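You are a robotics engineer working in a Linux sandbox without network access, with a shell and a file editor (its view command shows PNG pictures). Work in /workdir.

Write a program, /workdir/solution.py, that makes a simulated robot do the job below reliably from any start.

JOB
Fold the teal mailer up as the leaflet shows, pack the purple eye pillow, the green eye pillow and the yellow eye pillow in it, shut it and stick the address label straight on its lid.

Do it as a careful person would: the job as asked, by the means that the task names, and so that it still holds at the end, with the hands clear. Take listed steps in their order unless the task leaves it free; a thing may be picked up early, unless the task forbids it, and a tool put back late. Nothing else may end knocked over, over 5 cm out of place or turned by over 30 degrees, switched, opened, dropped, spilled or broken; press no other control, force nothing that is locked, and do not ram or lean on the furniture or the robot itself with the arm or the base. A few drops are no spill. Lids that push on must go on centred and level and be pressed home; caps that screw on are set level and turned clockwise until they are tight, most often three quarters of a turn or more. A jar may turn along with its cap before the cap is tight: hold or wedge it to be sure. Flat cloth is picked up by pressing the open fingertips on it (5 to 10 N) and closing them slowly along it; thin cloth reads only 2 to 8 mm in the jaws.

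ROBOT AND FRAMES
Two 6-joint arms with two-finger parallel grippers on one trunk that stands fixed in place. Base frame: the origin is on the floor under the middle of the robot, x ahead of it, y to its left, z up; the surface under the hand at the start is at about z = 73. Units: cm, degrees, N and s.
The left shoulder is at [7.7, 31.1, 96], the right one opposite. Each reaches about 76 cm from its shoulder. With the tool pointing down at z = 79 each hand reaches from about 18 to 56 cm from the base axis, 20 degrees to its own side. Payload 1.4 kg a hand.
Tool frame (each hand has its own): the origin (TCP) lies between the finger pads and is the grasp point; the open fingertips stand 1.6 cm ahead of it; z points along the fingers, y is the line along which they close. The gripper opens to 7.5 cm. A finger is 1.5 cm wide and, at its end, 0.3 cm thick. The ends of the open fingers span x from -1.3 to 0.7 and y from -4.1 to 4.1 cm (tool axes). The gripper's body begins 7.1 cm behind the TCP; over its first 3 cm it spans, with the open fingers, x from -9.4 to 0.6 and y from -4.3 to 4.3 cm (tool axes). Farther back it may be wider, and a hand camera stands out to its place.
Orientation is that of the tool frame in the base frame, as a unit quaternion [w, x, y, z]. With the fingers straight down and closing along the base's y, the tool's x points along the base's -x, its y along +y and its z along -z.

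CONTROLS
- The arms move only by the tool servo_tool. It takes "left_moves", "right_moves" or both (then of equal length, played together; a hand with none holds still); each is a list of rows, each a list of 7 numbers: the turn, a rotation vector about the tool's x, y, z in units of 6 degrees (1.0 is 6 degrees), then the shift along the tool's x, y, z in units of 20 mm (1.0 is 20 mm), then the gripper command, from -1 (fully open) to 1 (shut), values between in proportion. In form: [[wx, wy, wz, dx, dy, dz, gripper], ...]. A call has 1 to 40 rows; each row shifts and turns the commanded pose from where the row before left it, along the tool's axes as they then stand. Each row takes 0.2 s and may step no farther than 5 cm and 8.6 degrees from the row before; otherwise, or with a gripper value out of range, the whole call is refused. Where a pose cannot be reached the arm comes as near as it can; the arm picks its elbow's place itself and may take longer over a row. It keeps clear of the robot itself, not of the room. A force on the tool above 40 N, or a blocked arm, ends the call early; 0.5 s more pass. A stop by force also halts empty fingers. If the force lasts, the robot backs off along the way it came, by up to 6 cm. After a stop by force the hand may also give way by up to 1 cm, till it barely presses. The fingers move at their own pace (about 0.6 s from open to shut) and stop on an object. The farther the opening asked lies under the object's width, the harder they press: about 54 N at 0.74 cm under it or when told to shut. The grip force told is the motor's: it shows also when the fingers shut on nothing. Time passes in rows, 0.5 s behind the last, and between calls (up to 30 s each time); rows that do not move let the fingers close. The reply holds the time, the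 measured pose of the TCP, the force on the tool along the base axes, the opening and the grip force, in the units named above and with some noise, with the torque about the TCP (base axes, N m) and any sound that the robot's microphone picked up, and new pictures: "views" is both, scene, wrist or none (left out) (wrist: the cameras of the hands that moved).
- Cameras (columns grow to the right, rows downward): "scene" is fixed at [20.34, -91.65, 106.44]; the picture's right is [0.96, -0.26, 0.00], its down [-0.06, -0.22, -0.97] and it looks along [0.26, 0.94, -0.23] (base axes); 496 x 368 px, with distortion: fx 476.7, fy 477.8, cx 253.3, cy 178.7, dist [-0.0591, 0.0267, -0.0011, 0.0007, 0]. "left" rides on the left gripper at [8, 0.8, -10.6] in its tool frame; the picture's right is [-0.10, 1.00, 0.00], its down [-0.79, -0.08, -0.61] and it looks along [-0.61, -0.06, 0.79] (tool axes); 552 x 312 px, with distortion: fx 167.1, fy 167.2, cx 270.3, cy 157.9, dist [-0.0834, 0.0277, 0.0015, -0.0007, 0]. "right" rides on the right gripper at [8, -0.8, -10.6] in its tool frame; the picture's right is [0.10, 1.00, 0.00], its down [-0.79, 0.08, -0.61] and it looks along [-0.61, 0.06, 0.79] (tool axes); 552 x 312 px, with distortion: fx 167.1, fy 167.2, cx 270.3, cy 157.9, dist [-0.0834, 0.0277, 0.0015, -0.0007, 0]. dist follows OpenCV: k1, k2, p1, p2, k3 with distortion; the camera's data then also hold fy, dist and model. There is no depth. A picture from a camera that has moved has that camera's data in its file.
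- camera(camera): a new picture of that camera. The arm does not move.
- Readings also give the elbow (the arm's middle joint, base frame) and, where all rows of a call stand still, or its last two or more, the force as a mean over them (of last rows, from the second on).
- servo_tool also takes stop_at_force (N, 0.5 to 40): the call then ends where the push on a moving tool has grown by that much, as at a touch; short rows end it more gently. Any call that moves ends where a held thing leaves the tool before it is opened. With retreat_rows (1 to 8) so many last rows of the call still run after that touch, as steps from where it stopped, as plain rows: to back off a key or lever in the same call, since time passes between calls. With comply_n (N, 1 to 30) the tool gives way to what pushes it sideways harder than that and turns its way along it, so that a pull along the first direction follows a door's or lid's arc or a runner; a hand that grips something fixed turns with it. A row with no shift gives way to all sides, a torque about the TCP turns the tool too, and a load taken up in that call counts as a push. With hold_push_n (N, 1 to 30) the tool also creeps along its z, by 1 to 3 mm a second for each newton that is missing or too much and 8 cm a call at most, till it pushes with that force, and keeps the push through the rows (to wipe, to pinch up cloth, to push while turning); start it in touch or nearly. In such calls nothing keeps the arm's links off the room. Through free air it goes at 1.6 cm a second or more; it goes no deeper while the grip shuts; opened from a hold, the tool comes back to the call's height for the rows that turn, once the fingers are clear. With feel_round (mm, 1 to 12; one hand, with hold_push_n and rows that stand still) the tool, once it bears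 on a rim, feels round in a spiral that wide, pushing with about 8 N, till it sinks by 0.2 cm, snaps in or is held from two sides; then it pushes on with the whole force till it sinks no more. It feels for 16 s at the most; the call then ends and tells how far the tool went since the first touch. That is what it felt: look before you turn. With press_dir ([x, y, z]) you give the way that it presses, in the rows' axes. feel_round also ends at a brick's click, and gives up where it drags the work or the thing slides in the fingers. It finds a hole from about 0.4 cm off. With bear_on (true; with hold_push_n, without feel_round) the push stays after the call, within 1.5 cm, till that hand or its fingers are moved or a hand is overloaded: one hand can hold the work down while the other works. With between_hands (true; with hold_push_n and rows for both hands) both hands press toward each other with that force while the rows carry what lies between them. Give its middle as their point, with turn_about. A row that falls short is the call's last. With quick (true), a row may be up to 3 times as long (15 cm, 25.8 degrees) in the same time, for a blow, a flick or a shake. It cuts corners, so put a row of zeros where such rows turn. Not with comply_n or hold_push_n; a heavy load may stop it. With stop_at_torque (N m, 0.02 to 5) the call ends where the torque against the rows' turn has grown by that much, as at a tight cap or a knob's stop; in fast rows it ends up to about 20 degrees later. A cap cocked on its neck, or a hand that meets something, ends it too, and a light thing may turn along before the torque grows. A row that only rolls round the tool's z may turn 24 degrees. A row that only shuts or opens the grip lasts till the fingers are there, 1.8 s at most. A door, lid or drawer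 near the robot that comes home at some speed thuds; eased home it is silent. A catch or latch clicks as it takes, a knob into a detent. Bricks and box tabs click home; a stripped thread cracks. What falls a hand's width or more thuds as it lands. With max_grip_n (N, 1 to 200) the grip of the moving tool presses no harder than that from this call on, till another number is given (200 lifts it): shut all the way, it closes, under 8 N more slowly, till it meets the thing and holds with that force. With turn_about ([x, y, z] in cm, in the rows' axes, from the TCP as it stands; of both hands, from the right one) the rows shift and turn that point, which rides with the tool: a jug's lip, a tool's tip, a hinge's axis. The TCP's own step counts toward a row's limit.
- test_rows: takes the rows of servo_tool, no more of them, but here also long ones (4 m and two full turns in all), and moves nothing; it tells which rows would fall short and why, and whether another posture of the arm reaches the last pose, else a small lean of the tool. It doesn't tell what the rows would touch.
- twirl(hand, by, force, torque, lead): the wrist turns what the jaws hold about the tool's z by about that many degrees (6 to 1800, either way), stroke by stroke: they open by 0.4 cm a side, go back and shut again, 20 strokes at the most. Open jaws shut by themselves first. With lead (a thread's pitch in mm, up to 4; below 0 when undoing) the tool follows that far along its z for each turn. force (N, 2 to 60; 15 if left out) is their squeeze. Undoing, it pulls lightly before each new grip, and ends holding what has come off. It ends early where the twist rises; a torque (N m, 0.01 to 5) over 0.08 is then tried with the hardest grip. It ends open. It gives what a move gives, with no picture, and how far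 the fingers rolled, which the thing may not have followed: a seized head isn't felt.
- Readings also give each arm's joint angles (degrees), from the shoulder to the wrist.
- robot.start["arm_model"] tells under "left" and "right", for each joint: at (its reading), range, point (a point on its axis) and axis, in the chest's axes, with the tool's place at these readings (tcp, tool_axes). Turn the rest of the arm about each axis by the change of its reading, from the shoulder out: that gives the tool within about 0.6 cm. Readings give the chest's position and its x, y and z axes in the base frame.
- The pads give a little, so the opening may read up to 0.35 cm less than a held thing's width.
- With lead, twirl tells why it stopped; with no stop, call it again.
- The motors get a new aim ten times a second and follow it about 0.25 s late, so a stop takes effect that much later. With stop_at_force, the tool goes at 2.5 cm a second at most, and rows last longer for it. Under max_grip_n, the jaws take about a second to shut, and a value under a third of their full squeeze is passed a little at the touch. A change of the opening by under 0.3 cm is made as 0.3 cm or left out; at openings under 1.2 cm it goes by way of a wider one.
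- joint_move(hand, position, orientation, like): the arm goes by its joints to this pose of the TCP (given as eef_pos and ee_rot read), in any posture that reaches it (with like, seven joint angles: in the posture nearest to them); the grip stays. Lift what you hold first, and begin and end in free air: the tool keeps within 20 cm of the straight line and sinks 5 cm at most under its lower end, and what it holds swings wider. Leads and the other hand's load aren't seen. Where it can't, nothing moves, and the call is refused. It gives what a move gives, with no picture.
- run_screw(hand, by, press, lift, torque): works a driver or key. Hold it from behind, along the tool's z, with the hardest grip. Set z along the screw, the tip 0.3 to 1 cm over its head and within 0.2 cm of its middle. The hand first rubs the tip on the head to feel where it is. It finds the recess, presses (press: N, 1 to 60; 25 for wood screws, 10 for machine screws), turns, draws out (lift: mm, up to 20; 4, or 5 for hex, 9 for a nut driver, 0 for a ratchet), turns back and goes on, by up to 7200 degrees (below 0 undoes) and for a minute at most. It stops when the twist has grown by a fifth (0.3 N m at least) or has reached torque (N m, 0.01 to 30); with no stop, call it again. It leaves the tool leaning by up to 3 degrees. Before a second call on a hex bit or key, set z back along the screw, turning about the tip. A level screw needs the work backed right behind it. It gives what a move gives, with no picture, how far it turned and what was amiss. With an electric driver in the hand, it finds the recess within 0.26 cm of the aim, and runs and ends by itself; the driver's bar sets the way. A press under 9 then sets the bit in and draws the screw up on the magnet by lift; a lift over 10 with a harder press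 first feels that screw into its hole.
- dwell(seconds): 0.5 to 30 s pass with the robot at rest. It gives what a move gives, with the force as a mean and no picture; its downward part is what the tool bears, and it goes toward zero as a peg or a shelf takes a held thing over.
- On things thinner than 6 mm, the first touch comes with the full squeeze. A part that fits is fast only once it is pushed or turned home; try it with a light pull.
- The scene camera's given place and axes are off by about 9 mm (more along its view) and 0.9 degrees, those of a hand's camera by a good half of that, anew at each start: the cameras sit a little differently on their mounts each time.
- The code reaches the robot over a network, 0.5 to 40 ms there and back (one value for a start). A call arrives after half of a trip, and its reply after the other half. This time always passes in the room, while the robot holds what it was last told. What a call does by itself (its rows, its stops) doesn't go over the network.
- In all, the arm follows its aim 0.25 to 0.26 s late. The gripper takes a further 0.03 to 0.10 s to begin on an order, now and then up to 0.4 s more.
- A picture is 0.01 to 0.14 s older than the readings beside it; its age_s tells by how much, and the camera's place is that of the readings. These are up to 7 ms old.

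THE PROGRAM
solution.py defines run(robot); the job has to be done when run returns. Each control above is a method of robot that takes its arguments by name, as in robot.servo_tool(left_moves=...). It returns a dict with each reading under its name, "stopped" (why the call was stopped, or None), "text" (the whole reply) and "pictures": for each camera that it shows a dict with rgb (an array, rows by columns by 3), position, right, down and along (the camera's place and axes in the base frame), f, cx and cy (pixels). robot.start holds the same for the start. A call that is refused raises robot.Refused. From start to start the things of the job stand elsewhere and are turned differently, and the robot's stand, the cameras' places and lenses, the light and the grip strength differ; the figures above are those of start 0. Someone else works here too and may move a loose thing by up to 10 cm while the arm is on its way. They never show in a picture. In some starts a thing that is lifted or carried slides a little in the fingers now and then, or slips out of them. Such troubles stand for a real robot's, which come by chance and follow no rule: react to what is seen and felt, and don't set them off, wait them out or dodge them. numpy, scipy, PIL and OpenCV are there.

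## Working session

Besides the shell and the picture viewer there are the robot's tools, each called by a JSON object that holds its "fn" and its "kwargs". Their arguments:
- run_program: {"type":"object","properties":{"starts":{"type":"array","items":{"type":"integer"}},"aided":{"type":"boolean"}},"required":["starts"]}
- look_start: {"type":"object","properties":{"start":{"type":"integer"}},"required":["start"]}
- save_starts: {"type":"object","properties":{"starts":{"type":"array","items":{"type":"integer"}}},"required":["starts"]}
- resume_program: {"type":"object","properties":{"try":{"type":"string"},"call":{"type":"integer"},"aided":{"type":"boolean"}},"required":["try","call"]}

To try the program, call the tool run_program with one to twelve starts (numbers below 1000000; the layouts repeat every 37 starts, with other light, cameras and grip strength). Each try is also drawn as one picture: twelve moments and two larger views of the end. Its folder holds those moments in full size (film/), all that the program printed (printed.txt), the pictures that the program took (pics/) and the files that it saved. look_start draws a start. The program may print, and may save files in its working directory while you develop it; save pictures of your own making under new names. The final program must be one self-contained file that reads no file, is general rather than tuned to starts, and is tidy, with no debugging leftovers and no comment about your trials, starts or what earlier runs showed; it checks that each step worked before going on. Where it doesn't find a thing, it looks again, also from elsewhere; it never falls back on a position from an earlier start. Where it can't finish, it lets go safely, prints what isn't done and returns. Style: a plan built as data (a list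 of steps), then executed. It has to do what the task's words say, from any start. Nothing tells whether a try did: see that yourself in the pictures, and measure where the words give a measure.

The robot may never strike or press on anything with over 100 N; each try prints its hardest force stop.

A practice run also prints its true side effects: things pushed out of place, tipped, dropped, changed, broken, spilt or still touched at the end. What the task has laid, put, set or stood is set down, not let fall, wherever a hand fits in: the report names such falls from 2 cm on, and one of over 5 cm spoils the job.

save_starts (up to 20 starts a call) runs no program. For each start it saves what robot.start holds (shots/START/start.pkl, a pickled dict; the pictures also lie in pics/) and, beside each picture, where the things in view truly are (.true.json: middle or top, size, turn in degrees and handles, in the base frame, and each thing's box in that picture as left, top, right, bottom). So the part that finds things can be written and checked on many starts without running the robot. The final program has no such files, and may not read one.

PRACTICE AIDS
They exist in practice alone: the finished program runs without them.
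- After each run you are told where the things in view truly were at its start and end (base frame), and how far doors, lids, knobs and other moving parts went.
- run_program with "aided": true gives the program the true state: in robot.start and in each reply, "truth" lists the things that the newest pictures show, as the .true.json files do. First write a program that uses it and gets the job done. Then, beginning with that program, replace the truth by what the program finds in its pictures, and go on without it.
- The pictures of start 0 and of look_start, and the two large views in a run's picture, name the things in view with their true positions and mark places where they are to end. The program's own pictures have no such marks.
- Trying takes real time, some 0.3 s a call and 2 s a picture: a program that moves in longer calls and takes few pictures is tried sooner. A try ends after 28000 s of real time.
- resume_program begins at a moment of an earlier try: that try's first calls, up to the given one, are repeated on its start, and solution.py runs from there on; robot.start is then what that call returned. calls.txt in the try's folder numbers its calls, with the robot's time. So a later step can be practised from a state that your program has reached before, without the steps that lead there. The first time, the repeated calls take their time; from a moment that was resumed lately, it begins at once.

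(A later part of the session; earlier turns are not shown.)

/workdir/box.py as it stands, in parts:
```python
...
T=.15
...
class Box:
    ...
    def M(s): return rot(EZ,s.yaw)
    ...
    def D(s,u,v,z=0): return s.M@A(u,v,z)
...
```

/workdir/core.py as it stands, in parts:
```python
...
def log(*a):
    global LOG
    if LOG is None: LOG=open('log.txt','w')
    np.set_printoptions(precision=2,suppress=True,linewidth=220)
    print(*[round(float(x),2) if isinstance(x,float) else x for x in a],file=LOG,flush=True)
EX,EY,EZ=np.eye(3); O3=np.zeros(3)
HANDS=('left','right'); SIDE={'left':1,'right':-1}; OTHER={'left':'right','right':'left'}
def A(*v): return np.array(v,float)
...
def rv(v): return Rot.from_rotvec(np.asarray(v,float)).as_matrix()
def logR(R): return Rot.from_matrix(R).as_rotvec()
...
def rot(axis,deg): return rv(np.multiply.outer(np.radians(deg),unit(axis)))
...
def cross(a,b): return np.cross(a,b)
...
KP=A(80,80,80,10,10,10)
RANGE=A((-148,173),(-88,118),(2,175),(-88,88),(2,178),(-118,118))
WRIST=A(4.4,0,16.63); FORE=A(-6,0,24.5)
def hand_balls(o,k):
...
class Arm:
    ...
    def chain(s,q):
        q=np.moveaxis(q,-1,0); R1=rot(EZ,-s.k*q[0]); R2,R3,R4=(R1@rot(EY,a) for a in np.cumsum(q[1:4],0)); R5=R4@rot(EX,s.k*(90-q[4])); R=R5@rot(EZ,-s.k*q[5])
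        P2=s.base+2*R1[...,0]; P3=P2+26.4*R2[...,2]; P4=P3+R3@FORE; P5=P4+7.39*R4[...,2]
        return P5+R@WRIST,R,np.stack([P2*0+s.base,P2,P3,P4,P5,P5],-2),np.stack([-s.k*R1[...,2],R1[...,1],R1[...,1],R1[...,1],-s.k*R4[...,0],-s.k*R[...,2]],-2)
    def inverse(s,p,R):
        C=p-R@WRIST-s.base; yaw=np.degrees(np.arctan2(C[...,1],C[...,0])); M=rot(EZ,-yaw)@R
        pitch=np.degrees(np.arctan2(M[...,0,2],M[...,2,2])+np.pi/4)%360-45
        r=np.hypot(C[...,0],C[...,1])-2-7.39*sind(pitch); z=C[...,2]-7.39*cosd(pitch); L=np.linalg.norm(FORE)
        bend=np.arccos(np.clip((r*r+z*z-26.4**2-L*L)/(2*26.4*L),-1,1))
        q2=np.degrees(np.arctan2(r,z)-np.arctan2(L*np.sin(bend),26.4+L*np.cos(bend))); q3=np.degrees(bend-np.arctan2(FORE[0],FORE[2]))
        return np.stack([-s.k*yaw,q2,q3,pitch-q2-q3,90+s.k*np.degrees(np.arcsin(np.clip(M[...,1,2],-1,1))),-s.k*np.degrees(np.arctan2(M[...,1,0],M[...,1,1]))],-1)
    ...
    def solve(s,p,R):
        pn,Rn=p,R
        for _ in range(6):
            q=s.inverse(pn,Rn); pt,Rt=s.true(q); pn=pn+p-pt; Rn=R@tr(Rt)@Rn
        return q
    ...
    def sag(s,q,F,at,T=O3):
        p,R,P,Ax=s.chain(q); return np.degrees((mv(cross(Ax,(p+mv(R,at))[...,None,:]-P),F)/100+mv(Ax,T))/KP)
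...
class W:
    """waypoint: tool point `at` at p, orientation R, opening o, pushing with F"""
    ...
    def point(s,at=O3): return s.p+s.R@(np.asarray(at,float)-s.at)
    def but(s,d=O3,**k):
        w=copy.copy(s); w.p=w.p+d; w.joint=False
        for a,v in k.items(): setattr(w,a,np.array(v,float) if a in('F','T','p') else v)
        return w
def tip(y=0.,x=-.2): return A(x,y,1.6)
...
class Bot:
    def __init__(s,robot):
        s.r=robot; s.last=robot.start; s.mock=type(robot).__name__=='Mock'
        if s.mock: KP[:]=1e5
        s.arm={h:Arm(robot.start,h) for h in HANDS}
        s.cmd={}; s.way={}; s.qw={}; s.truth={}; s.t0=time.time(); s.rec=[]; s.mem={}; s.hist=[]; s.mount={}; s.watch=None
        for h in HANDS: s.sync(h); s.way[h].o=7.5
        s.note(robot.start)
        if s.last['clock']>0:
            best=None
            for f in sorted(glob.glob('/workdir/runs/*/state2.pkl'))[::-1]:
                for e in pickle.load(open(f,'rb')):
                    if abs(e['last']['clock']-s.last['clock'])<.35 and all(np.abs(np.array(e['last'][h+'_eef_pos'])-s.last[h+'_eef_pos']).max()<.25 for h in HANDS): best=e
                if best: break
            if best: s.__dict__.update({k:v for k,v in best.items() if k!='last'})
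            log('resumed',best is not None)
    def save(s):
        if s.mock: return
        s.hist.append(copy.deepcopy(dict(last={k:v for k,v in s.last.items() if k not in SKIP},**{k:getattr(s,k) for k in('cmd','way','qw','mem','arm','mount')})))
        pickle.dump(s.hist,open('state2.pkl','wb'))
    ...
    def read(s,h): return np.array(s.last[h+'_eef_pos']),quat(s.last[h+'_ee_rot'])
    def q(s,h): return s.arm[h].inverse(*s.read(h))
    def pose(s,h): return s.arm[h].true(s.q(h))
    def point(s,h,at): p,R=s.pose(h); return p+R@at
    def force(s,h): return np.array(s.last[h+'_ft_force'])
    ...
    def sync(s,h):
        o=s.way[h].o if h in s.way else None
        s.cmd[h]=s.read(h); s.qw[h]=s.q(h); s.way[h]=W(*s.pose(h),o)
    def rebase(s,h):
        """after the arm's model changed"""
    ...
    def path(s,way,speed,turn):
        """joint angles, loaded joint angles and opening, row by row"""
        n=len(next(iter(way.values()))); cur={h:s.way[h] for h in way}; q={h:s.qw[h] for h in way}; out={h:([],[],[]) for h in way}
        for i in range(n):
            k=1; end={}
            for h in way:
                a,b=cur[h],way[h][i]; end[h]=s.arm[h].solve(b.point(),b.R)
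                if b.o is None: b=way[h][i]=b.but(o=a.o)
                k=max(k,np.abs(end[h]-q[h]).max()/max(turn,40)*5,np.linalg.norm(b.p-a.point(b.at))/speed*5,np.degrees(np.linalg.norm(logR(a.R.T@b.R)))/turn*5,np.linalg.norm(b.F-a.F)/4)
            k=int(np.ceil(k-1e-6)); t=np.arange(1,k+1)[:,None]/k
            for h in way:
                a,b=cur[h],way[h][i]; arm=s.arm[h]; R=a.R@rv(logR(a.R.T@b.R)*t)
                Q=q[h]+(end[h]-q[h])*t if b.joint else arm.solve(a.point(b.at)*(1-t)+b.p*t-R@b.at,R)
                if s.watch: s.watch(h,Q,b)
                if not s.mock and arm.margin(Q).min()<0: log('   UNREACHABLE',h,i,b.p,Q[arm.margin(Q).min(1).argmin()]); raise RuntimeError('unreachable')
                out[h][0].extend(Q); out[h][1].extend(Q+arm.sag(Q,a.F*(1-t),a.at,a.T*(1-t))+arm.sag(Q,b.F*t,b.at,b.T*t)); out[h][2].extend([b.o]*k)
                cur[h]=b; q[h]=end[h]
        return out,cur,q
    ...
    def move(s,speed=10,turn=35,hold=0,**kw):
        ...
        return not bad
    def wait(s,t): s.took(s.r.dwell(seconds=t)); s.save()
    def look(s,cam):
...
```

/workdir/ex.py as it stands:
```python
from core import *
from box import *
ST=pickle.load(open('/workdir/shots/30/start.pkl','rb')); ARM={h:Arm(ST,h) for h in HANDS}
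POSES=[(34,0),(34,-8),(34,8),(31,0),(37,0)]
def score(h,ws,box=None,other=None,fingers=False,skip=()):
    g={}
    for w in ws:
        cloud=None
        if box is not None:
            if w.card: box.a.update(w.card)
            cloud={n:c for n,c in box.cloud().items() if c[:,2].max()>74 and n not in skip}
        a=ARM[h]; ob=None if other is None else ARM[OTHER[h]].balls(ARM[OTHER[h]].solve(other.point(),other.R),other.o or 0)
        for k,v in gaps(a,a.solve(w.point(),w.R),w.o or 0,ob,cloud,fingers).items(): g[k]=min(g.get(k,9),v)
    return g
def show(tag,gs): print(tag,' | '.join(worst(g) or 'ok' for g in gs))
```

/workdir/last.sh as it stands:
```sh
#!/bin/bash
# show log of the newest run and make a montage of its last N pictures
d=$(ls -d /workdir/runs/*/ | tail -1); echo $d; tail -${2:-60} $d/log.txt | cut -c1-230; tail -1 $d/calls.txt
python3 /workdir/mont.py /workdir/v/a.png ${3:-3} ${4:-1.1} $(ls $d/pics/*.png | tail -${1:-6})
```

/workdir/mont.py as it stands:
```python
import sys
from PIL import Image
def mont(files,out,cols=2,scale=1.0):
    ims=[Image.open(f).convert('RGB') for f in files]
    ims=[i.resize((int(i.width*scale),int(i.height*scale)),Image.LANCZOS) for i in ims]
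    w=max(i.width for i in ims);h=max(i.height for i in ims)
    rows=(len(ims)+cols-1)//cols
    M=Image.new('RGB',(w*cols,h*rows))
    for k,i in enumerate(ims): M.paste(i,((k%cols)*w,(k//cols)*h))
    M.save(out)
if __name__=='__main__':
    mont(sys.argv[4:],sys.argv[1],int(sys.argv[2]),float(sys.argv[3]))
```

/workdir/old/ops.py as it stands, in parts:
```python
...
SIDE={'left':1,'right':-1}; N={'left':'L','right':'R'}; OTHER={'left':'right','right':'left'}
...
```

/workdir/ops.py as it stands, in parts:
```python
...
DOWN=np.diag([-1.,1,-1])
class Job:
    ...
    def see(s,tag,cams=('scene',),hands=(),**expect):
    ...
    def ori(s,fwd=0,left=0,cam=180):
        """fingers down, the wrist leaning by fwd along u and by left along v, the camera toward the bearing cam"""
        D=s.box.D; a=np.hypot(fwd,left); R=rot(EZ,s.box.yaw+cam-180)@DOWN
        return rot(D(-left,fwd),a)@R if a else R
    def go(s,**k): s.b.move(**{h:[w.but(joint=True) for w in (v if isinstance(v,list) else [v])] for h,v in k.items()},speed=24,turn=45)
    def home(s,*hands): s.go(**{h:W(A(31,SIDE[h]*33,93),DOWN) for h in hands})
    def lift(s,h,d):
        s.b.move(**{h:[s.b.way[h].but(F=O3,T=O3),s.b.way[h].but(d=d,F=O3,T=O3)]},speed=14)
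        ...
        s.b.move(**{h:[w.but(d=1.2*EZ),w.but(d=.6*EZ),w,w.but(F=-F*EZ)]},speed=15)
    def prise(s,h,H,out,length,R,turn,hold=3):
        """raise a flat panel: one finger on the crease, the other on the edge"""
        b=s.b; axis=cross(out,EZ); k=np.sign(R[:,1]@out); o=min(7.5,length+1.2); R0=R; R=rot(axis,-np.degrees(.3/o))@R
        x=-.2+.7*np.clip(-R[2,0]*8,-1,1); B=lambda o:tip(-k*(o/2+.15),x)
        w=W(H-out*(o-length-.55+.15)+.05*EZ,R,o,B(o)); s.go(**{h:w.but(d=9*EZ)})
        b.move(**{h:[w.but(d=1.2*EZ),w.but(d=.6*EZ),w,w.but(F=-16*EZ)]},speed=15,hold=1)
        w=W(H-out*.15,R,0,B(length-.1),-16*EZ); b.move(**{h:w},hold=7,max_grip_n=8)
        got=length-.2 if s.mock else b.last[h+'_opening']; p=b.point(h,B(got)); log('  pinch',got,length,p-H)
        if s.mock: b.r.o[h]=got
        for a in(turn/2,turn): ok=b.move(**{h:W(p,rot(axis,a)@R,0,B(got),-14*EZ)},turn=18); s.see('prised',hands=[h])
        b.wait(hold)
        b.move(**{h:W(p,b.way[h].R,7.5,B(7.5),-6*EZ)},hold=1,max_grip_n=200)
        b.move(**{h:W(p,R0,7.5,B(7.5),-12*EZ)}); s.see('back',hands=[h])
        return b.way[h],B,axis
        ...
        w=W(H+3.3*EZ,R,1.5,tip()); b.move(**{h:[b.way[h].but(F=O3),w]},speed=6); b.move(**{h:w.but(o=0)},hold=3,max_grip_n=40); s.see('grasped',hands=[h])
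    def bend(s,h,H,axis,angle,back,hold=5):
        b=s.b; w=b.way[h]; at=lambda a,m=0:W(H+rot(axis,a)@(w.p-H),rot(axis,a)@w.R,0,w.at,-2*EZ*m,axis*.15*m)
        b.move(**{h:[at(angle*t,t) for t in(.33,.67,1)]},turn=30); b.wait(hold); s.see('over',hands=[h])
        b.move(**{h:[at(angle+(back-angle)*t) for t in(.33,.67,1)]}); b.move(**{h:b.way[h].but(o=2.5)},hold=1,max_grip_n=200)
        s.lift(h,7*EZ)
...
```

{"fn": "run_program", "kwargs": {"starts": [30], "aided": true}}

```text
start 30: the program ran to its end; ended at 79 s after 49 calls; force stops 0; side effects: none; picture: runs/024_start30/film.png
truly, at the start (base frame, cm): teal mailer middle [36.7, -0.6, 73.1], turned -88.0 degrees; eye pillow middle [27.8, 32.5, 73.9], turned 168.0 degrees; teal mailer inside top [37.1, -0.6, 73.3], turned -88.0 degrees; eye pillow middle [40.8, 34.3, 73.9], turned -74.0 degrees; eye pillow middle [60.6, 27.5, 73.9], turned 162.0 degrees; address label middle [46.6, -32.0, 80.5], turned -115.0 degrees; foam insert middle [36.7, 53.5, 75.3], turned -89.0 degrees; teal mailer front wall middle [26.8, -1.0, 73.1], turned to 0.0 degrees (shut 90.0, open 0.0); teal mailer right front ear middle [27.5, -14.5, 73.1], turned to -0.0 degrees (shut 90.0, open 0.0); gift tray middle [36.7, 72.0, 75.1], turned -90.0 degrees; teal mailer right outer wall middle [37.3, -14.7, 73.1], turned to 0.0 degrees (shut 90.0, open 0.0); teal mailer left front ear middle [26.3, 12.4, 73.1], turned to -0.0 degrees (shut 90.0, open 0.0); teal mailer right wall top middle [37.4, -18.3, 73.1], turned to 0.0 degrees (shut 90.0, open 0.0); teal mailer left outer wall middle [36.1, 13.5, 73.1], turned to 0.0 degrees (shut 90.0, open 0.0); teal mailer back wall middle [46.6, -0.2, 73.1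], turned to -0.0 degrees (shut 90.0, open 0.0); teal mailer right inner wall middle [37.6, -21.8, 73.1], turned to 0.0 degrees (shut 90.0, open 0.0)
truly, at the end (base frame, cm): teal mailer middle [36.6, -4.4, 73.2], turned -85.0 degrees; eye pillow middle [27.8, 32.5, 73.9], turned 168.0 degrees; teal mailer inside top [37.0, -4.3, 73.3], turned -85.0 degrees; eye pillow middle [40.8, 34.3, 73.9], turned -74.0 degrees; eye pillow middle [60.6, 27.5, 73.9], turned 162.0 degrees; address label middle [46.6, -32.0, 80.5], turned -115.0 degrees; teal mailer right inner wall middle [38.4, -25.5, 73.2], turned to 0.1 degrees (shut 90.0, open 0.0); teal mailer right wall top middle [38.1, -22.0, 73.2], turned to -0.1 degrees (shut 90.0, open 0.0); teal mailer right front ear middle [28.0, -18.6, 73.2], turned to 0.1 degrees (shut 90.0, open 0.0); teal mailer left inner wall middle [34.9, 16.5, 74.5], turned to 21.1 degrees (shut 90.0, open 0.0); label feeder middle [50.0, -33.6, 76.7], turned -115.0 degrees; teal mailer right outer wall middle [37.8, -18.4, 73.2], turned to 0.0 degrees (shut 90.0, open 0.0); foam insert middle [36.7, 53.5, 75.3], turned -89.0 degrees; teal mailer left wall top middle [35.1, 13.3, 73.2], turned to 0.8 degrees (shut 90.0, open 0.0); teal mailer right back ear middle [47.5, -17.0, 73.2], turned to 0.1 degrees (shut 90.0, open 0.0); tear bar middle [28.5, -58.0, 75.4], turned -90.0 degrees
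truly, parts that move: teal mailer front wall turns from 90 (shut) to 0 (open) degrees: 0 at the start, 0 to 0 on the way, 0 at the end; teal mailer right front ear turns from 90 (shut) to 0 (open) degrees: -0 at the start, -0 to 0.1 on the way, 0.1 at the end; teal mailer right outer wall turns from 90 (shut) to 0 (open) degrees: 0 at the start, -0.1 to 0 on the way, 0 at the end; teal mailer left front ear turns from 90 (shut) to 0 (open) degrees: -0 at the start, -0 to -0 on the way, 0 at the end; teal mailer right wall top turns from 90 (shut) to 0 (open) degrees: 0 at the start, -0.3 to 0 on the way, -0.1 at the end; teal mailer left outer wall turns from 90 (shut) to 0 (open) degrees: 0 at the start, -0.1 to 0.7 on the way, 0.7 at the end; teal mailer back wall turns from 90 (shut) to 0 (open) degrees: -0 at the start, -0 to -0 on the way, -0 at the end; teal mailer right inner wall turns from 90 (shut) to 0 (open) degrees: 0 at the start, 0 to 0.4 on the way, 0.1 at the end
```

```bash
cd /workdir; ./last.sh 6 60 3 1
```

```text
/workdir/runs/024_start30/
  pinch 4.07 6.37 [ 0.3  -1.45  0.05]
[prised] t=10.2 n=1 [36.6, -1.9, 73.2] -87.0 0 
     right err [ 0.08  0.87 -0.54] [ 2.5 -0.1 -0.6] push [  0.1  -0.9 -11.6] o 0.92 0.0 q [ 25.  43. 103.  38. 113.  20.]
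[prised] t=12.2 n=2 [36.5, -2.2, 73.2] -87.0 0 
     right err [ 0.1   0.78 -1.62] [ 3.  -1.2 -1.6] push [ 0.   0.5 -9.3] o 0.0 43.2 q [ 34.  60.  83.  61. 132.  38.]
[back] t=18.7 n=3 [36.5, -2.2, 73.2] -87.0 0 
     right err [ 0.07 -0.47  0.46] [-5.6 -1.   1.3] push [  0.3   0.8 -16.5] o 7.43 0.1 q [ 14.  35. 113.  28.  99.   7.]
[closed] t=22.2 n=4 [36.5, -2.2, 73.2] -87.0 0 
     right err [-0.09 -2.    0.03] [-4.3  0.2 -0.6] push [ -0.4   3.3 -12.9] o 2.23 0.1 q [ 15.  37. 112.  28.  97.  10.]
[grasped] t=26.1 n=5 [36.6, -1.6, 73.2] -87.0 0 
     right err [ 0.01 -0.19 -0.2 ] [-0.4  0.3 -0.1] push [-0.2  0.3  1.2] o 0.0 12.4 q [ 20.  33. 110.  34.  94.  15.]
[over] t=34.0 n=6 [36.6, -1.6, 73.2] -87.0 0 
     right err [ 0.11  0.2  -0.52] [ 1.2 -0.4 -0.5] push [-0.2 -0.3 -0.4] o 0.0 12.0 q [ 40.  65.  71.  74. 131.  44.]
[done] t=38.7 n=7 [36.6, -1.6, 73.2] -87.0 0 
  pinch 6.51 6.37 [-0.2  -0.03 -0.02]
[prised] t=48.1 n=8 [36.5, -1.4, 73.2] -87.0 0 liw=17 lwt=7
     left err [-0.   -0.18  0.04] [-1.1  0.  -0.3] push [  0.2   0.2 -14.6] o 6.23 6.6 q [ 32.  33. 119.  25. 117.  34.]
[prised] t=50.1 n=9 [36.5, -1.5, 73.2] -87.0 0 liw=44 lwt=5
     left err [ 0.04 -0.23 -0.11] [-1.1 -0.2  0.1] push [  0.1   0.3 -13.9] o 5.87 4.2 q [ 41.  51.  95.  56. 134.  50.]
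[back] t=56.6 n=10 [36.5, -1.5, 73.2] -87.0 0 liw=14 lwt=-2
     left err [0.   0.23 0.09] [ 1.5 -0.3 -0.1] push [  0.4  -0.7 -13.7] o 7.45 0.0 q [ 20.  25. 133.   6.  98.  24.]
[closed] t=60.0 n=11 [36.5, -1.3, 73.2] -87.0 0 liw=18 lwt=-2
     left err [-0.17  2.35  0.28] [4.9 0.2 0.1] push [  0.5  -4.  -17.5] o 5.82 8.9 q [ 23.  26. 130.  10. 101.  27.]
[grasped] t=64.2 n=12 [36.6, -4.4, 73.2] -85.0 0 liw=21
     left err [-0.25  0.09 -0.06] [0.2 0.1 0.1] push [ 0.3 -0.1 -0.1] o 0.0 0.0 q [ 26.  21. 129.  15.  98.  31.]
[over] t=72.0 n=13 [36.6, -4.4, 73.2] -85.0 0 liw=21
     left err [-0.2  -0.12 -0.45] [-0.9  0.2  0.2] push [ 0.2  0.4 -0.5] o 0.0 0.0 q [ 47.  57.  79.  71. 131.  57.]
[done] t=77.0 n=14 [36.6, -4.4, 73.2] -85.0 0 liw=21
49 78.6 s servo_tool
```

```bash
cd /workdir; cat > solution.py <<'E'
import sys; sys.path.insert(0,'/workdir')
from ops import *
def run(robot):
    b=Bot(robot); rng=np.random.default_rng(1); D=[]
    for i in range(44):
        if i%4==0:
            c={h:W(A(rng.uniform(30,46),SIDE[h]*rng.uniform(16,26),rng.uniform(88,92)),rot(EX,SIDE[h]*rng.uniform(-45,15))@rot(EY,rng.uniform(-35,0))@rot(EZ,rng.uniform(-40,40))@DOWN,7.5,joint=True) for h in HANDS}; w=c
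        else:
            k=(0,1,1,.25)[i%4]; w={h:b.way[h].but(d=rng.normal(size=3)*1.2*k,R=rv(rng.normal(size=3)*.06*k)@b.way[h].R) for h in HANDS}
        q0=dict(b.qw); b.move(**w,speed=(20,10,4,4)[i%4]); q1={h:b.q(h) for h in HANDS}
        if i%4==1: b.wait(1.5)
        D.append({h:(q0[h],b.qw[h],b.arm[h].inverse(*b.cmd[h]),q1[h],b.q(h),b.force(h)) for h in HANDS})
    pickle.dump(D,open('fr.pkl','wb'))
E
python3 mock.py 30
```

```text
dry run: 44 calls 72 s
```

{"fn": "run_program", "kwargs": {"starts": [30,6,12]}}

```text
start 30: the program ran to its end; ended at 79 s after 55 calls; force stops 0; side effects: none; picture: runs/025_start30/film.png
truly, at the start (base frame, cm): teal mailer middle [36.7, -0.6, 73.1], turned -88.0 degrees; eye pillow middle [27.8, 32.5, 73.9], turned 168.0 degrees; teal mailer inside top [37.1, -0.6, 73.3], turned -88.0 degrees; eye pillow middle [40.8, 34.3, 73.9], turned -74.0 degrees; eye pillow middle [60.6, 27.5, 73.9], turned 162.0 degrees; address label middle [46.6, -32.0, 80.5], turned -115.0 degrees; foam insert middle [36.7, 53.5, 75.3], turned -89.0 degrees; teal mailer front wall middle [26.8, -1.0, 73.1], turned to 0.0 degrees (shut 90.0, open 0.0); teal mailer right front ear middle [27.5, -14.5, 73.1], turned to -0.0 degrees (shut 90.0, open 0.0); gift tray middle [36.7, 72.0, 75.1], turned -90.0 degrees; teal mailer right outer wall middle [37.3, -14.7, 73.1], turned to 0.0 degrees (shut 90.0, open 0.0); teal mailer left front ear middle [26.3, 12.4, 73.1], turned to -0.0 degrees (shut 90.0, open 0.0); teal mailer right wall top middle [37.4, -18.3, 73.1], turned to 0.0 degrees (shut 90.0, open 0.0); teal mailer left outer wall middle [36.1, 13.5, 73.1], turned to 0.0 degrees (shut 90.0, open 0.0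); teal mailer back wall middle [46.6, -0.2, 73.1], turned to -0.0 degrees (shut 90.0, open 0.0); teal mailer right inner wall middle [37.6, -21.8, 73.1], turned to 0.0 degrees (shut 90.0, open 0.0)
truly, at the end (base frame, cm): teal mailer middle [36.7, -0.6, 73.1], turned -88.0 degrees; eye pillow middle [27.8, 32.5, 73.9], turned 168.0 degrees; teal mailer inside top [37.1, -0.6, 73.3], turned -88.0 degrees; eye pillow middle [40.8, 34.3, 73.9], turned -74.0 degrees; eye pillow middle [60.6, 27.5, 73.9], turned 162.0 degrees; address label middle [46.6, -32.0, 80.5], turned -115.0 degrees; teal mailer right inner wall middle [37.6, -21.8, 73.1], turned to 0.0 degrees (shut 90.0, open 0.0); teal mailer left inner wall middle [35.8, 20.6, 73.1], turned to 0.0 degrees (shut 90.0, open 0.0); teal mailer left wall top middle [35.9, 17.1, 73.1], turned to 0.0 degrees (shut 90.0, open 0.0); teal mailer right wall top middle [37.4, -18.3, 73.1], turned to 0.0 degrees (shut 90.0, open 0.0); teal mailer left outer wall middle [36.1, 13.5, 73.1], turned to 0.0 degrees (shut 90.0, open 0.0); label feeder middle [50.0, -33.6, 76.7], turned -115.0 degrees; teal mailer left front ear middle [26.3, 12.4, 73.1], turned to -0.0 degrees (shut 90.0, open 0.0); teal mailer right outer wall middle [37.3, -14.7, 73.1], turned to 0.0 degrees (shut 90.0, open 0.0); teal mailer right front ear middle [27.5, -14.5, 73.1], turned to -0.0 degrees (shut 90.0, open 0.0); teal mailer right back ear middle [47.0, -13.7, 73.1], turned to 0.0 degrees (shut 90.0, open 0.0)
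truly, parts that move: teal mailer front wall turns from 90 (shut) to 0 (open) degrees: 0 at the start, 0 to 0 on the way, 0 at the end; teal mailer right front ear turns from 90 (shut) to 0 (open) degrees: -0 at the start, -0 to -0 on the way, -0 at the end; teal mailer right outer wall turns from 90 (shut) to 0 (open) degrees: 0 at the start, 0 to 0 on the way, 0 at the end; teal mailer left front ear turns from 90 (shut) to 0 (open) degrees: -0 at the start, -0 to -0 on the way, -0 at the end; teal mailer right wall top turns from 90 (shut) to 0 (open) degrees: 0 at the start, 0 to 0 on the way, 0 at the end; teal mailer left outer wall turns from 90 (shut) to 0 (open) degrees: 0 at the start, 0 to 0 on the way, 0 at the end; teal mailer back wall turns from 90 (shut) to 0 (open) degrees: -0 at the start, -0 to -0 on the way, -0 at the end; teal mailer right inner wall turns from 90 (shut) to 0 (open) degrees: 0 at the start, 0 to 0 on the way, 0 at the end

start 6: the program ran to its end; ended at 79 s after 55 calls; force stops 0; side effects: none; picture: runs/025_start6/film.png
truly, at the start (base frame, cm): teal mailer middle [41.7, -7.8, 73.1], turned -90.0 degrees; eye pillow middle [42.8, 34.2, 73.9], turned -160.0 degrees; teal mailer inside top [42.1, -7.8, 73.3], turned -90.0 degrees; eye pillow middle [65.3, 34.1, 73.9], turned -139.0 degrees; eye pillow middle [59.8, 18.2, 73.9], turned 54.0 degrees; address label middle [59.2, -32.6, 80.5], turned -110.0 degrees; foam insert middle [46.7, 48.5, 75.3], turned -89.0 degrees; tear bar middle [38.5, -63.0, 75.4], turned -90.0 degrees; teal mailer right inner wall middle [41.7, -29.0, 73.1], turned to 0.0 degrees (shut 90.0, open 0.0); guide rod middle [43.4, -63.0, 75.0], turned -90.0 degrees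; bar holder middle [40.7, -63.0, 74.0], turned -90.0 degrees; teal mailer right front ear middle [31.9, -21.2, 73.1], turned to -0.0 degrees (shut 90.0, open 0.0); teal mailer right wall top middle [41.7, -25.5, 73.1], turned to 0.0 degrees (shut 90.0, open 0.0); gift tray middle [46.7, 67.0, 75.1], turned -90.0 degrees; teal mailer right outer wall middle [41.7, -21.9, 73.1], turned to 0.0 degrees (shut 90.0, open 0.0); cheek plate middle [56.7, -59.6, 76.4], turned -90.0 degrees
truly, at the end (base frame, cm): teal mailer middle [41.7, -7.8, 73.1], turned -90.0 degrees; eye pillow middle [42.8, 34.2, 73.9], turned -160.0 degrees; teal mailer inside top [42.1, -7.8, 73.3], turned -90.0 degrees; eye pillow middle [65.3, 34.1, 73.9], turned -139.0 degrees; eye pillow middle [59.8, 18.2, 73.9], turned 54.0 degrees; address label middle [59.2, -32.6, 80.5], turned -110.0 degrees; teal mailer right wall top middle [41.7, -25.5, 73.1], turned to 0.0 degrees (shut 90.0, open 0.0); teal mailer right inner wall middle [41.7, -29.0, 73.1], turned to 0.0 degrees (shut 90.0, open 0.0); teal mailer right outer wall middle [41.7, -21.9, 73.1], turned to 0.0 degrees (shut 90.0, open 0.0); teal mailer right front ear middle [31.9, -21.2, 73.1], turned to -0.0 degrees (shut 90.0, open 0.0); teal mailer right back ear middle [51.5, -21.3, 73.1], turned to 0.0 degrees (shut 90.0, open 0.0); teal mailer left inner wall middle [41.7, 13.5, 73.1], turned to 0.0 degrees (shut 90.0, open 0.0); teal mailer left wall top middle [41.7, 9.9, 73.1], turned to 0.0 degrees (shut 90.0, open 0.0); teal mailer left front ear middle [31.9, 5.7, 73.1], turned to -0.0 degrees (shut 90.0, open 0.0); teal mailer front wall middle [31.8, -7.8, 73.1], turned to 0.0 degrees (shut 90.0, open 0.0); teal mailer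 left outer wall middle [41.7, 6.3, 73.1], turned to 0.0 degrees (shut 90.0, open 0.0)
truly, parts that move: teal mailer right inner wall turns from 90 (shut) to 0 (open) degrees: 0 at the start, 0 to 0 on the way, 0 at the end; teal mailer right front ear turns from 90 (shut) to 0 (open) degrees: -0 at the start, -0 to -0 on the way, -0 at the end; teal mailer right wall top turns from 90 (shut) to 0 (open) degrees: 0 at the start, 0 to 0 on the way, 0 at the end; teal mailer right outer wall turns from 90 (shut) to 0 (open) degrees: 0 at the start, 0 to 0 on the way, 0 at the end; teal mailer right back ear turns from 90 (shut) to 0 (open) degrees: 0 at the start, 0 to 0 on the way, 0 at the end; teal mailer left inner wall turns from 90 (shut) to 0 (open) degrees: 0 at the start, 0 to 0 on the way, 0 at the end; teal mailer left wall top turns from 90 (shut) to 0 (open) degrees: 0 at the start, 0 to 0 on the way, 0 at the end; teal mailer back wall turns from 90 (shut) to 0 (open) degrees: -0 at the start, -0 to -0 on the way, -0 at the end

start 12: the program ran to its end; ended at 79 s after 55 calls; force stops 0; side effects: none; picture: runs/025_start12/film.png
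truly, at the start (base frame, cm): teal mailer middle [37.3, -7.7, 73.1], turned -95.0 degrees; eye pillow middle [31.9, 19.7, 73.9], turned 146.0 degrees; teal mailer inside top [37.7, -7.7, 73.3], turned -95.0 degrees; eye pillow middle [49.9, 23.0, 73.9], turned 165.0 degrees; eye pillow middle [64.7, 17.8, 73.9], turned 169.0 degrees; address label middle [57.9, -41.7, 80.5], turned -95.0 degrees; teal mailer left inner wall middle [39.2, 13.4, 73.1], turned to 0.0 degrees (shut 90.0, open 0.0); teal mailer front wall middle [27.5, -6.8, 73.1], turned to 0.0 degrees (shut 90.0, open 0.0); teal mailer left wall top middle [38.9, 9.9, 73.1], turned to 0.0 degrees (shut 90.0, open 0.0); teal mailer left outer wall middle [38.6, 6.3, 73.1], turned to 0.0 degrees (shut 90.0, open 0.0); teal mailer right front ear middle [26.4, -20.3, 73.1], turned to -0.0 degrees (shut 90.0, open 0.0); teal mailer right outer wall middle [36.1, -21.8, 73.1], turned to 0.0 degrees (shut 90.0, open 0.0); teal mailer left front ear middle [28.8, 6.6, 73.1], turned to -0.0 degrees (shut 90.0, open 0.0); teal mailer right wall top middle [35.8, -25.3, 73.1], turned to 0.0 degrees (shut 90.0, open 0.0); teal mailer left back ear middle [48.3, 4.9, 73.1], turned to 0.0 degrees (shut 90.0, open 0.0); teal mailer back wall middle [47.2, -8.6, 73.1], turned to -0.0 degrees (shut 90.0, open 0.0)
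truly, at the end (base frame, cm): teal mailer middle [37.3, -7.7, 73.1], turned -95.0 degrees; eye pillow middle [31.9, 19.7, 73.9], turned 146.0 degrees; teal mailer inside top [37.7, -7.7, 73.3], turned -95.0 degrees; eye pillow middle [49.9, 23.0, 73.9], turned 165.0 degrees; eye pillow middle [64.7, 17.8, 73.9], turned 169.0 degrees; address label middle [57.9, -41.7, 80.5], turned -95.0 degrees; teal mailer right wall top middle [35.8, -25.3, 73.1], turned to 0.0 degrees (shut 90.0, open 0.0); teal mailer right inner wall middle [35.5, -28.8, 73.1], turned to 0.0 degrees (shut 90.0, open 0.0); teal mailer right outer wall middle [36.1, -21.8, 73.1], turned to 0.0 degrees (shut 90.0, open 0.0); teal mailer right back ear middle [45.9, -22.0, 73.1], turned to 0.0 degrees (shut 90.0, open 0.0); teal mailer left inner wall middle [39.2, 13.4, 73.1], turned to 0.0 degrees (shut 90.0, open 0.0); teal mailer right front ear middle [26.4, -20.3, 73.1], turned to -0.0 degrees (shut 90.0, open 0.0); teal mailer left wall top middle [38.9, 9.9, 73.1], turned to 0.0 degrees (shut 90.0, open 0.0); teal mailer left front ear middle [28.8, 6.6, 73.1], turned to -0.0 degrees (shut 90.0, open 0.0); foam insert middle [41.7, 38.5, 75.3], turned -89.0 degrees; teal mailer left outer wall middle [38.6, 6.3, 73.1], turned to 0.0 degrees (shut 90.0, open 0.0)
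truly, parts that move: teal mailer left inner wall turns from 90 (shut) to 0 (open) degrees: 0 at the start, 0 to 0 on the way, 0 at the end; teal mailer front wall turns from 90 (shut) to 0 (open) degrees: 0 at the start, 0 to 0 on the way, 0 at the end; teal mailer left wall top turns from 90 (shut) to 0 (open) degrees: 0 at the start, 0 to 0 on the way, 0 at the end; teal mailer left outer wall turns from 90 (shut) to 0 (open) degrees: 0 at the start, 0 to 0 on the way, 0 at the end; teal mailer right front ear turns from 90 (shut) to 0 (open) degrees: -0 at the start, -0 to -0 on the way, -0 at the end; teal mailer right outer wall turns from 90 (shut) to 0 (open) degrees: 0 at the start, 0 to 0 on the way, 0 at the end; teal mailer left front ear turns from 90 (shut) to 0 (open) degrees: -0 at the start, -0 to -0 on the way, -0 at the end; teal mailer right wall top turns from 90 (shut) to 0 (open) degrees: 0 at the start, 0 to 0 on the way, 0 at the end
```

```bash
cd /workdir; cat > /tmp/f.py <<'E'
import sys; sys.path.insert(0,'/workdir')
from ex import *
np.set_printoptions(precision=2,suppress=True,linewidth=200)
def grav(a,q):
    p,R,P,Ax=a.chain(q); tau=np.zeros(6)
    for k,pt,m in((1,(P[1]+P[2])/2,1.2),(2,(P[2]+P[3])/2,1.0),(3,P[4],.45),(4,P[5],.4),(5,p+R@[-3.5,0,-9],.7)):
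        for j in range(k+1): tau[j]+=Ax[j]@np.cross((pt-P[j])/100,[0,0,-9.81*m])
    return tau
for n in(30,6,12):
  D=pickle.load(open(f'runs/025_start{n}/fr.pkl','rb'))
  for h in HANDS:
    X=np.array([d[h][:5] for d in D]); dq=X[:,1]-X[:,0]; lag=X[:,4]-X[:,2]; g=np.array([grav(ARM[h],q) for q in X[:,4]]); out=[]
    for j in range(6):
        ok=np.abs(dq[:,j])>1.5; M=np.c_[np.ones(len(dq)),np.sign(dq[:,j]),g[:,j]][ok]; c=np.linalg.solve(M.T@M+np.diag([1e-3,0,1e-3]),M.T@lag[ok,j]); out.append(f'{c} r{np.std(lag[ok,j]-M@c):.2f}')
    print(n,h,*out); 
    if n==30 and h=='right':
        print('creep',np.abs(X[1::4,4]-X[1::4,3]).mean(0))
        for i in range(8,20): print('   dq',dq[i],'lag',lag[i],'F',D[i][h][5])
E
python3 /tmp/f.py
```

```text
30 left [-0.02 -0.2   0.  ] r0.11 [-0.42 -0.38  0.06] r0.18 [-0.01 -0.28  0.02] r0.20 [ 0.04 -0.22  0.09] r0.21 [ 0.01 -0.32 -0.14] r0.18 [-0.05 -0.18 -0.4 ] r0.17
30 right [ 0.03 -0.2   0.  ] r0.14 [-0.04 -0.28  0.02] r0.15 [ 0.72 -0.27 -0.14] r0.19 [ 0.03 -0.28 -0.08] r0.20 [ 0.04 -0.22  0.35] r0.21 [ 0.04 -0.25  0.52] r0.16
creep [0.06 0.06 0.06 0.05 0.06 0.03]
   dq [ -5.05   8.13  -2.06 -20.46 -18.42 -62.43] lag [0.09 0.02 0.12 0.16 0.15 0.15] F [0.8 0.5 0.6]
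   dq [-0.97 -1.53  5.23 -7.19 -2.56 -2.26] lag [-0.12  0.48 -0.38  0.4  -0.13  0.15] F [1.2 0.6 0.1]
   dq [ 2.7  -2.26  5.23 -3.78  2.08 -0.36] lag [-0.56  0.37 -0.39  0.44 -0.37  0.03] F [ 2.2  1.  -0.1]
   dq [-1.41  0.13  0.87 -1.23 -1.78 -0.44] lag [ 0.24  0.26 -0.4   0.56  0.39  0.25] F [ 0.5  0.1 -0.7]
   dq [-11.79  13.7  -19.76  29.95 -29.    58.31] lag [ 0.09 -0.14  0.41 -0.39 -0.02 -0.18] F [-2.   0.4 -0.3]
   dq [-0.57  6.16 -5.74  4.11 -1.13 -3.43] lag [ 0.16 -0.65  0.76 -0.67  0.36  0.41] F [-0.9  1.1 -0.7]
   dq [ -0.95  -0.78   7.98 -11.93  -2.45   4.51] lag [ 0.05  0.34 -0.32  0.59  0.39 -0.52] F [ 0.9 -0.5  0. ]
   dq [-0.62  0.23  0.36 -1.29 -0.3  -0.96] lag [0.06 0.01 0.04 0.01 0.2  0.03] F [ 1.6  0.1 -0.9]
   dq [ 17.67   2.98 -24.44  26.12  33.9  -34.12] lag [-0.2  -0.15  0.03  0.1  -0.12  0.24] F [-2.5 -0.8 -1.5]
   dq [ 0.9  -3.3   2.9  -0.1   2.7   2.54] lag [-0.16  0.32 -0.2   0.08 -0.41  0.04] F [ 1.   0.8 -0.2]
   dq [ 2.   -2.04  3.45 -3.71  1.64  3.62] lag [-0.03  0.45 -0.25  0.12 -0.08 -0.13] F [2.7 0.8 1. ]
   dq [-0.82 -1.73  1.89 -1.31 -0.13 -1.48] lag [ 0.14  0.61 -0.51  0.5  -0.06  0.26] F [1.8 0.8 0. ]
6 left [-0.01 -0.17  0.  ] r0.19 [-0.25 -0.24  0.03] r0.26 [-0.47 -0.22  0.11] r0.21 [ 0.02 -0.17  0.09] r0.19 [-0.08 -0.32  0.06] r0.19 [ 0.05 -0.25  0.96] r0.19
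6 right [ 0.11 -0.18  0.  ] r0.12 [ 0.32 -0.35 -0.02] r0.17 [ 0.68 -0.35 -0.15] r0.23 [ 0.01 -0.28  0.04] r0.23 [ 0.05 -0.25  0.33] r0.16 [ 0.15 -0.25 -0.65] r0.17
12 left [-0.09 -0.2   0.  ] r0.20 [-0.   -0.31  0.02] r0.21 [ 0.04 -0.3  -0.01] r0.26 [ 0.02 -0.31  0.02] r0.29 [-0.1  -0.32  0.36] r0.19 [-0.16 -0.3  -3.17] r0.17
12 right [ 0.04 -0.2   0.  ] r0.16 [ 0.17 -0.29 -0.01] r0.16 [ 0.79 -0.24 -0.16] r0.16 [-0.07 -0.26  0.01] r0.23 [ 0.1  -0.27  0.25] r0.15 [ 0.04 -0.19 -2.36] r0.20
```

```bash
cd /workdir; python3 - <<'E'
s=open('core.py').read()
s=s.replace("WRIST=A(4.4","PLAY=A(.22,.32,.3,.28,.3,.25)\nWRIST=A(4.4")
s=s.replace("if s.mock: KP[:]=1e5","if s.mock: KP[:]=1e5; PLAY[:]=0")
s=s.replace("s.mount={}; s.watch=None","s.mount={}; s.watch=None; s.lead={}; s.trim={}")
s=s.replace("('cmd','way','qw','mem','arm','mount')","('cmd','way','qw','mem','arm','mount','lead','trim')")
s=s.replace("s.way[h]=W(*s.pose(h),o)\n","s.way[h]=W(*s.pose(h),o); s.lead[h]=np.zeros(6); s.trim[h]=np.zeros(6)\n")
s=s.replace("                out[h][0].extend(Q); out[h][1].extend(Q+arm.sag(","""                if b.joint: s.trim[h]=np.zeros(6)
                lead=[]
                for d in np.diff(Q,axis=0,prepend=[q[h]]): s.lead[h]=np.clip(s.lead[h]+1.5*d,-PLAY,PLAY); lead.append(s.lead[h])
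                out[h][0].extend(Q); out[h][1].extend(Q+lead+s.trim[h]+arm.sag(""")
s=s.replace("    def wait(s,t)","""    def settle(s,h,tol=.12):
        w=s.way[h]
        for i in range(3):
            p,R=s.pose(h); miss=max(np.linalg.norm(p+R@w.at-w.p),np.linalg.norm(logR(R@w.R.T))*10); log('    settle',h,p+R@w.at-w.p,np.degrees(logR(R@w.R.T)))
            if miss<tol: break
            s.trim[h]=s.trim[h]+s.qw[h]-s.q(h); s.move(**{h:w.but()})
    def wait(s,t)""")
s=s.replace("k=int(np.ceil(k-1e-6)); t=","k=int(np.ceil(k-1e-3)); t=")
open('core.py','w').write(s)
s=open('ops.py').read()
i=s.index("    def prise"); j=s.index("    def bend")
s=s[:i]+'''    def prise(s,h,H,out,length,R,turns=(45,),hold=3):
        """raise a flat panel: one finger on the crease, the other on the edge"""
        b=s.b; axis=cross(out,EZ); k=np.sign(R[:,1]@out); o=min(7.5,length+1.3); R=rot(axis,-np.degrees(.3/o))@R
        x=-.2+.7*np.clip(-R[2,0]*8,-1,1); B=lambda o:tip(-k*(o/2+.15),x)
        w=W(H-out*(o-length-.6+.15)+.1*EZ,R,o,B(o)); s.go(**{h:w.but(d=9*EZ)})
        b.move(**{h:[w.but(d=2*EZ),w.but(d=1*EZ)]},speed=15); b.settle(h)
        b.move(**{h:[w,w.but(F=-13*EZ,T=-axis*.3)]},speed=4,hold=1); s.see('landed',(),[h]); p=H-out*.15+.1*EZ
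        for n,turn in enumerate(turns):
            b.move(**{h:W(p,R,0,B(length-.1),-13*EZ,-axis*.2*(n==0))},hold=6,max_grip_n=8)
            got=length-.2 if s.mock else b.last[h+'_opening']; p=b.point(h,B(got)); log('  pinch',got,length,p-H); s.see('pinched',hands=[h])
            if s.mock: b.r.o[h]=got
            b.move(**{h:[W(p,R,0,B(got),-14*EZ),W(p,rot(axis,turn)@R,0,B(got),-14*EZ)]},turn=20); b.wait(hold); s.see('prised',hands=[h])
            p=p-out*.3; b.move(**{h:W(p,b.way[h].R,7.5,B(7.5),-4*EZ)},hold=1,max_grip_n=200)
            b.move(**{h:[W(p,R,7.5,B(7.5),-4*EZ),W(p,R,7.5,B(7.5),-12*EZ)]}); s.see('back',hands=[h])
        return b.way[h],B,axis
    def take(s,h,H,out,length,R):
        """prise, stand the panel up between the fingers and take it by its faces"""
        b=s.b; w,B,axis=s.prise(h,H,out,length,R,(45,45))
        b.move(**{h:[w.but(o=o,at=B(o)) for o in np.arange(7,1.4,-.5)]},hold=2,max_grip_n=9); s.see('closed',hands=[h])
        w=W(H+3.3*EZ,R,1.5,tip()); b.move(**{h:[b.way[h].but(F=O3),w]},speed=6); b.move(**{h:w.but(o=0)},hold=3,max_grip_n=40); s.see('grasped',hands=[h])
'''+s[j:]
open('ops.py','w').write(s)
E
cat > solution.py <<'E'
import sys; sys.path.insert(0,'/workdir')
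from ops import *
def run(robot):
    j=Job(robot); j.home('left','right'); b=j.b; D=j.box.D; P=j.box.P
    j.take('right',P(0,-17.9),D(0,-1),6.37,j.ori(-8))
    w=b.way['right']; c=j.box.c.copy(); r=rot(EZ,-j.box.yaw); t=A(35,0,73)
    b.move(right=w.but(p=t+r@(w.p-c)+.3*EZ,R=r@w.R),speed=5); j.see('moved',hands=['right'])
    b.move(right=b.way['right'].but(o=4),hold=1,max_grip_n=200); j.lift('right',8*EZ); j.see('free')
    j.prise('right',P(-6.65,-6),D(-1,0),6.47,j.ori(0,-10,-90)); j.lift('right',8*EZ); j.home('right'); j.see('front')
    j.prise('left',P(20.5,9.7),D(0,1),5.34,j.ori(-25)); j.lift('left',8*EZ); j.see('wing')
E
python3 mock.py 30
```

```text
pinched left [57. 10. 73.]  q3=-5.1
dry run: 35 calls 82 s
```

{"fn": "run_program", "kwargs": {"starts": [30], "aided": true}}

```text
start 30: the program crashed; ended at 80 s after 53 calls; force stops 0; side effects: order box lid is still touched; order box left dust is still touched; picture: runs/026_start30/film.png
truly, at the start (base frame, cm): teal mailer middle [36.7, -0.6, 73.1], turned -88.0 degrees; eye pillow middle [27.8, 32.5, 73.9], turned 168.0 degrees; teal mailer inside top [37.1, -0.6, 73.3], turned -88.0 degrees; eye pillow middle [40.8, 34.3, 73.9], turned -74.0 degrees; eye pillow middle [60.6, 27.5, 73.9], turned 162.0 degrees; address label middle [46.6, -32.0, 80.5], turned -115.0 degrees; foam insert middle [36.7, 53.5, 75.3], turned -89.0 degrees; teal mailer front wall middle [26.8, -1.0, 73.1], turned to 0.0 degrees (shut 90.0, open 0.0); teal mailer right front ear middle [27.5, -14.5, 73.1], turned to -0.0 degrees (shut 90.0, open 0.0); gift tray middle [36.7, 72.0, 75.1], turned -90.0 degrees; teal mailer right outer wall middle [37.3, -14.7, 73.1], turned to 0.0 degrees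 (shut 90.0, open 0.0); teal mailer left front ear middle [26.3, 12.4, 73.1], turned to -0.0 degrees (shut 90.0, open 0.0); teal mailer right wall top middle [37.4, -18.3, 73.1], turned to 0.0 degrees (shut 90.0, open 0.0); teal mailer left outer wall middle [36.1, 13.5, 73.1], turned to 0.0 degrees (shut 90.0, open 0.0); teal mailer back wall middle [46.6, -0.2, 73.1], turned to -0.0 degrees (shut 90.0, open 0.0); teal mailer right inner wall middle [37.6, -21.8, 73.1], turned to 0.0 degrees (shut 90.0, open 0.0)
truly, at the end (base frame, cm): teal mailer middle [36.4, -1.9, 73.2], turned -87.0 degrees; eye pillow middle [27.8, 32.5, 73.9], turned 168.0 degrees; teal mailer inside top [36.8, -1.9, 73.3], turned -87.0 degrees; eye pillow middle [40.8, 34.3, 73.9], turned -74.0 degrees; eye pillow middle [60.6, 27.5, 73.9], turned 162.0 degrees; address label middle [46.6, -32.0, 80.5], turned -115.0 degrees; teal mailer left lid wing middle [55.5, 11.3, 73.2], turned to 0.1 degrees (shut 90.0, open 0.0); teal mailer left back ear middle [45.5, 12.1, 73.2], turned to 0.1 degrees (shut 90.0, open 0.0); teal mailer lid middle [56.0, -0.9, 73.1], turned to 0.0 degrees (shut 90.0, open 0.0); teal mailer tuck flap middle [65.4, -0.4, 73.2], turned to 0.1 degrees (shut 90.0, open 0.0); teal mailer back wall middle [46.3, -1.4, 73.2], turned to -0.1 degrees (shut 90.0, open 0.0); teal mailer left outer wall middle [35.7, 12.2, 73.2], turned to 0.0 degrees (shut 90.0, open 0.0); teal mailer left wall top middle [35.5, 15.8, 73.2], turned to 0.0 degrees (shut 90.0, open 0.0); teal mailer left inner wall middle [35.3, 19.3, 73.2], turned to -0.0 degrees (shut 90.0, open 0.0); teal mailer right inner wall middle [37.5, -23.1, 73.2], turned to 0.2 degrees (shut 90.0, open 0.0);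 teal mailer right lid wing middle [56.8, -13.0, 73.2], turned to 0.1 degrees (shut 90.0, open 0.0)
truly, parts that move: teal mailer front wall turns from 90 (shut) to 0 (open) degrees: 0 at the start, 0 to 43.1 on the way, 19.3 at the end; teal mailer right front ear turns from 90 (shut) to 0 (open) degrees: -0 at the start, -0 to -0 on the way, 0 at the end; teal mailer right outer wall turns from 90 (shut) to 0 (open) degrees: 0 at the start, 0 to 0.2 on the way, 0.1 at the end; teal mailer left front ear turns from 90 (shut) to 0 (open) degrees: -0 at the start, -0 to -0 on the way, -0 at the end; teal mailer right wall top turns from 90 (shut) to 0 (open) degrees: 0 at the start, -0.5 to 0 on the way, -0.2 at the end; teal mailer left outer wall turns from 90 (shut) to 0 (open) degrees: 0 at the start, 0 to 0.1 on the way, 0 at the end; teal mailer back wall turns from 90 (shut) to 0 (open) degrees: -0 at the start, -0.1 to -0 on the way, -0.1 at the end; teal mailer right inner wall turns from 90 (shut) to 0 (open) degrees: 0 at the start, 0 to 1.1 on the way, 0.2 at the end
Traceback (most recent call last):
  File "solution.py", line 10, in run
    j.prise('left',P(20.5,9.7),D(0,1),5.34,j.ori(-25)); j.lift('left',8*EZ); j.see('wing')
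    ~~~~~~~^^^^^^^^^^^^^^^^^^^^^^^^^^^^^^^^^^^^^^^^^^^
  File "/workdir/ops.py", line 50, in prise
    b.move(**{h:[W(p,R,0,B(got),-14*EZ),W(p,rot(axis,turn)@R,0,B(got),-14*EZ)]},turn=20); b.wait(hold); s.see('prised',hands=[h])
    ~~~~~~^^^^^^^^^^^^^^^^^^^^^^^^^^^^^^^^^^^^^^^^^^^^^^^^^^^^^^^^^^^^^^^^^^^^^^^^^^^^^^
  File "/workdir/core.py", line 170, in move
    rows,cur,q,cmd=s.rows(way,speed,turn,hold)
                   ~~~~~~^^^^^^^^^^^^^^^^^^^^^
  File "/workdir/core.py", line 159, in rows
    path,cur,q=s.path(way,speed,turn); out={h:[] for h in way}; cmd={h:s.cmd[h] for h in way}; pose={h:s.arm[h].chain(np.array(path[h][1]))[:2] for h in way}
               ~~~~~~^^^^^^^^^^^^^^^^
  File "/workdir/core.py", line 151, in path
    if not s.mock and arm.margin(Q).min()<0: log('   UNREACHABLE',h,i,b.p,Q[arm.margin(Q).min(1).argmin()]); raise RuntimeError('unreachable')
                                                                                                             ^^^^^^^^^^^^^^^^^^^^^^^^^^^^^^^^^
RuntimeError: unreachable
```

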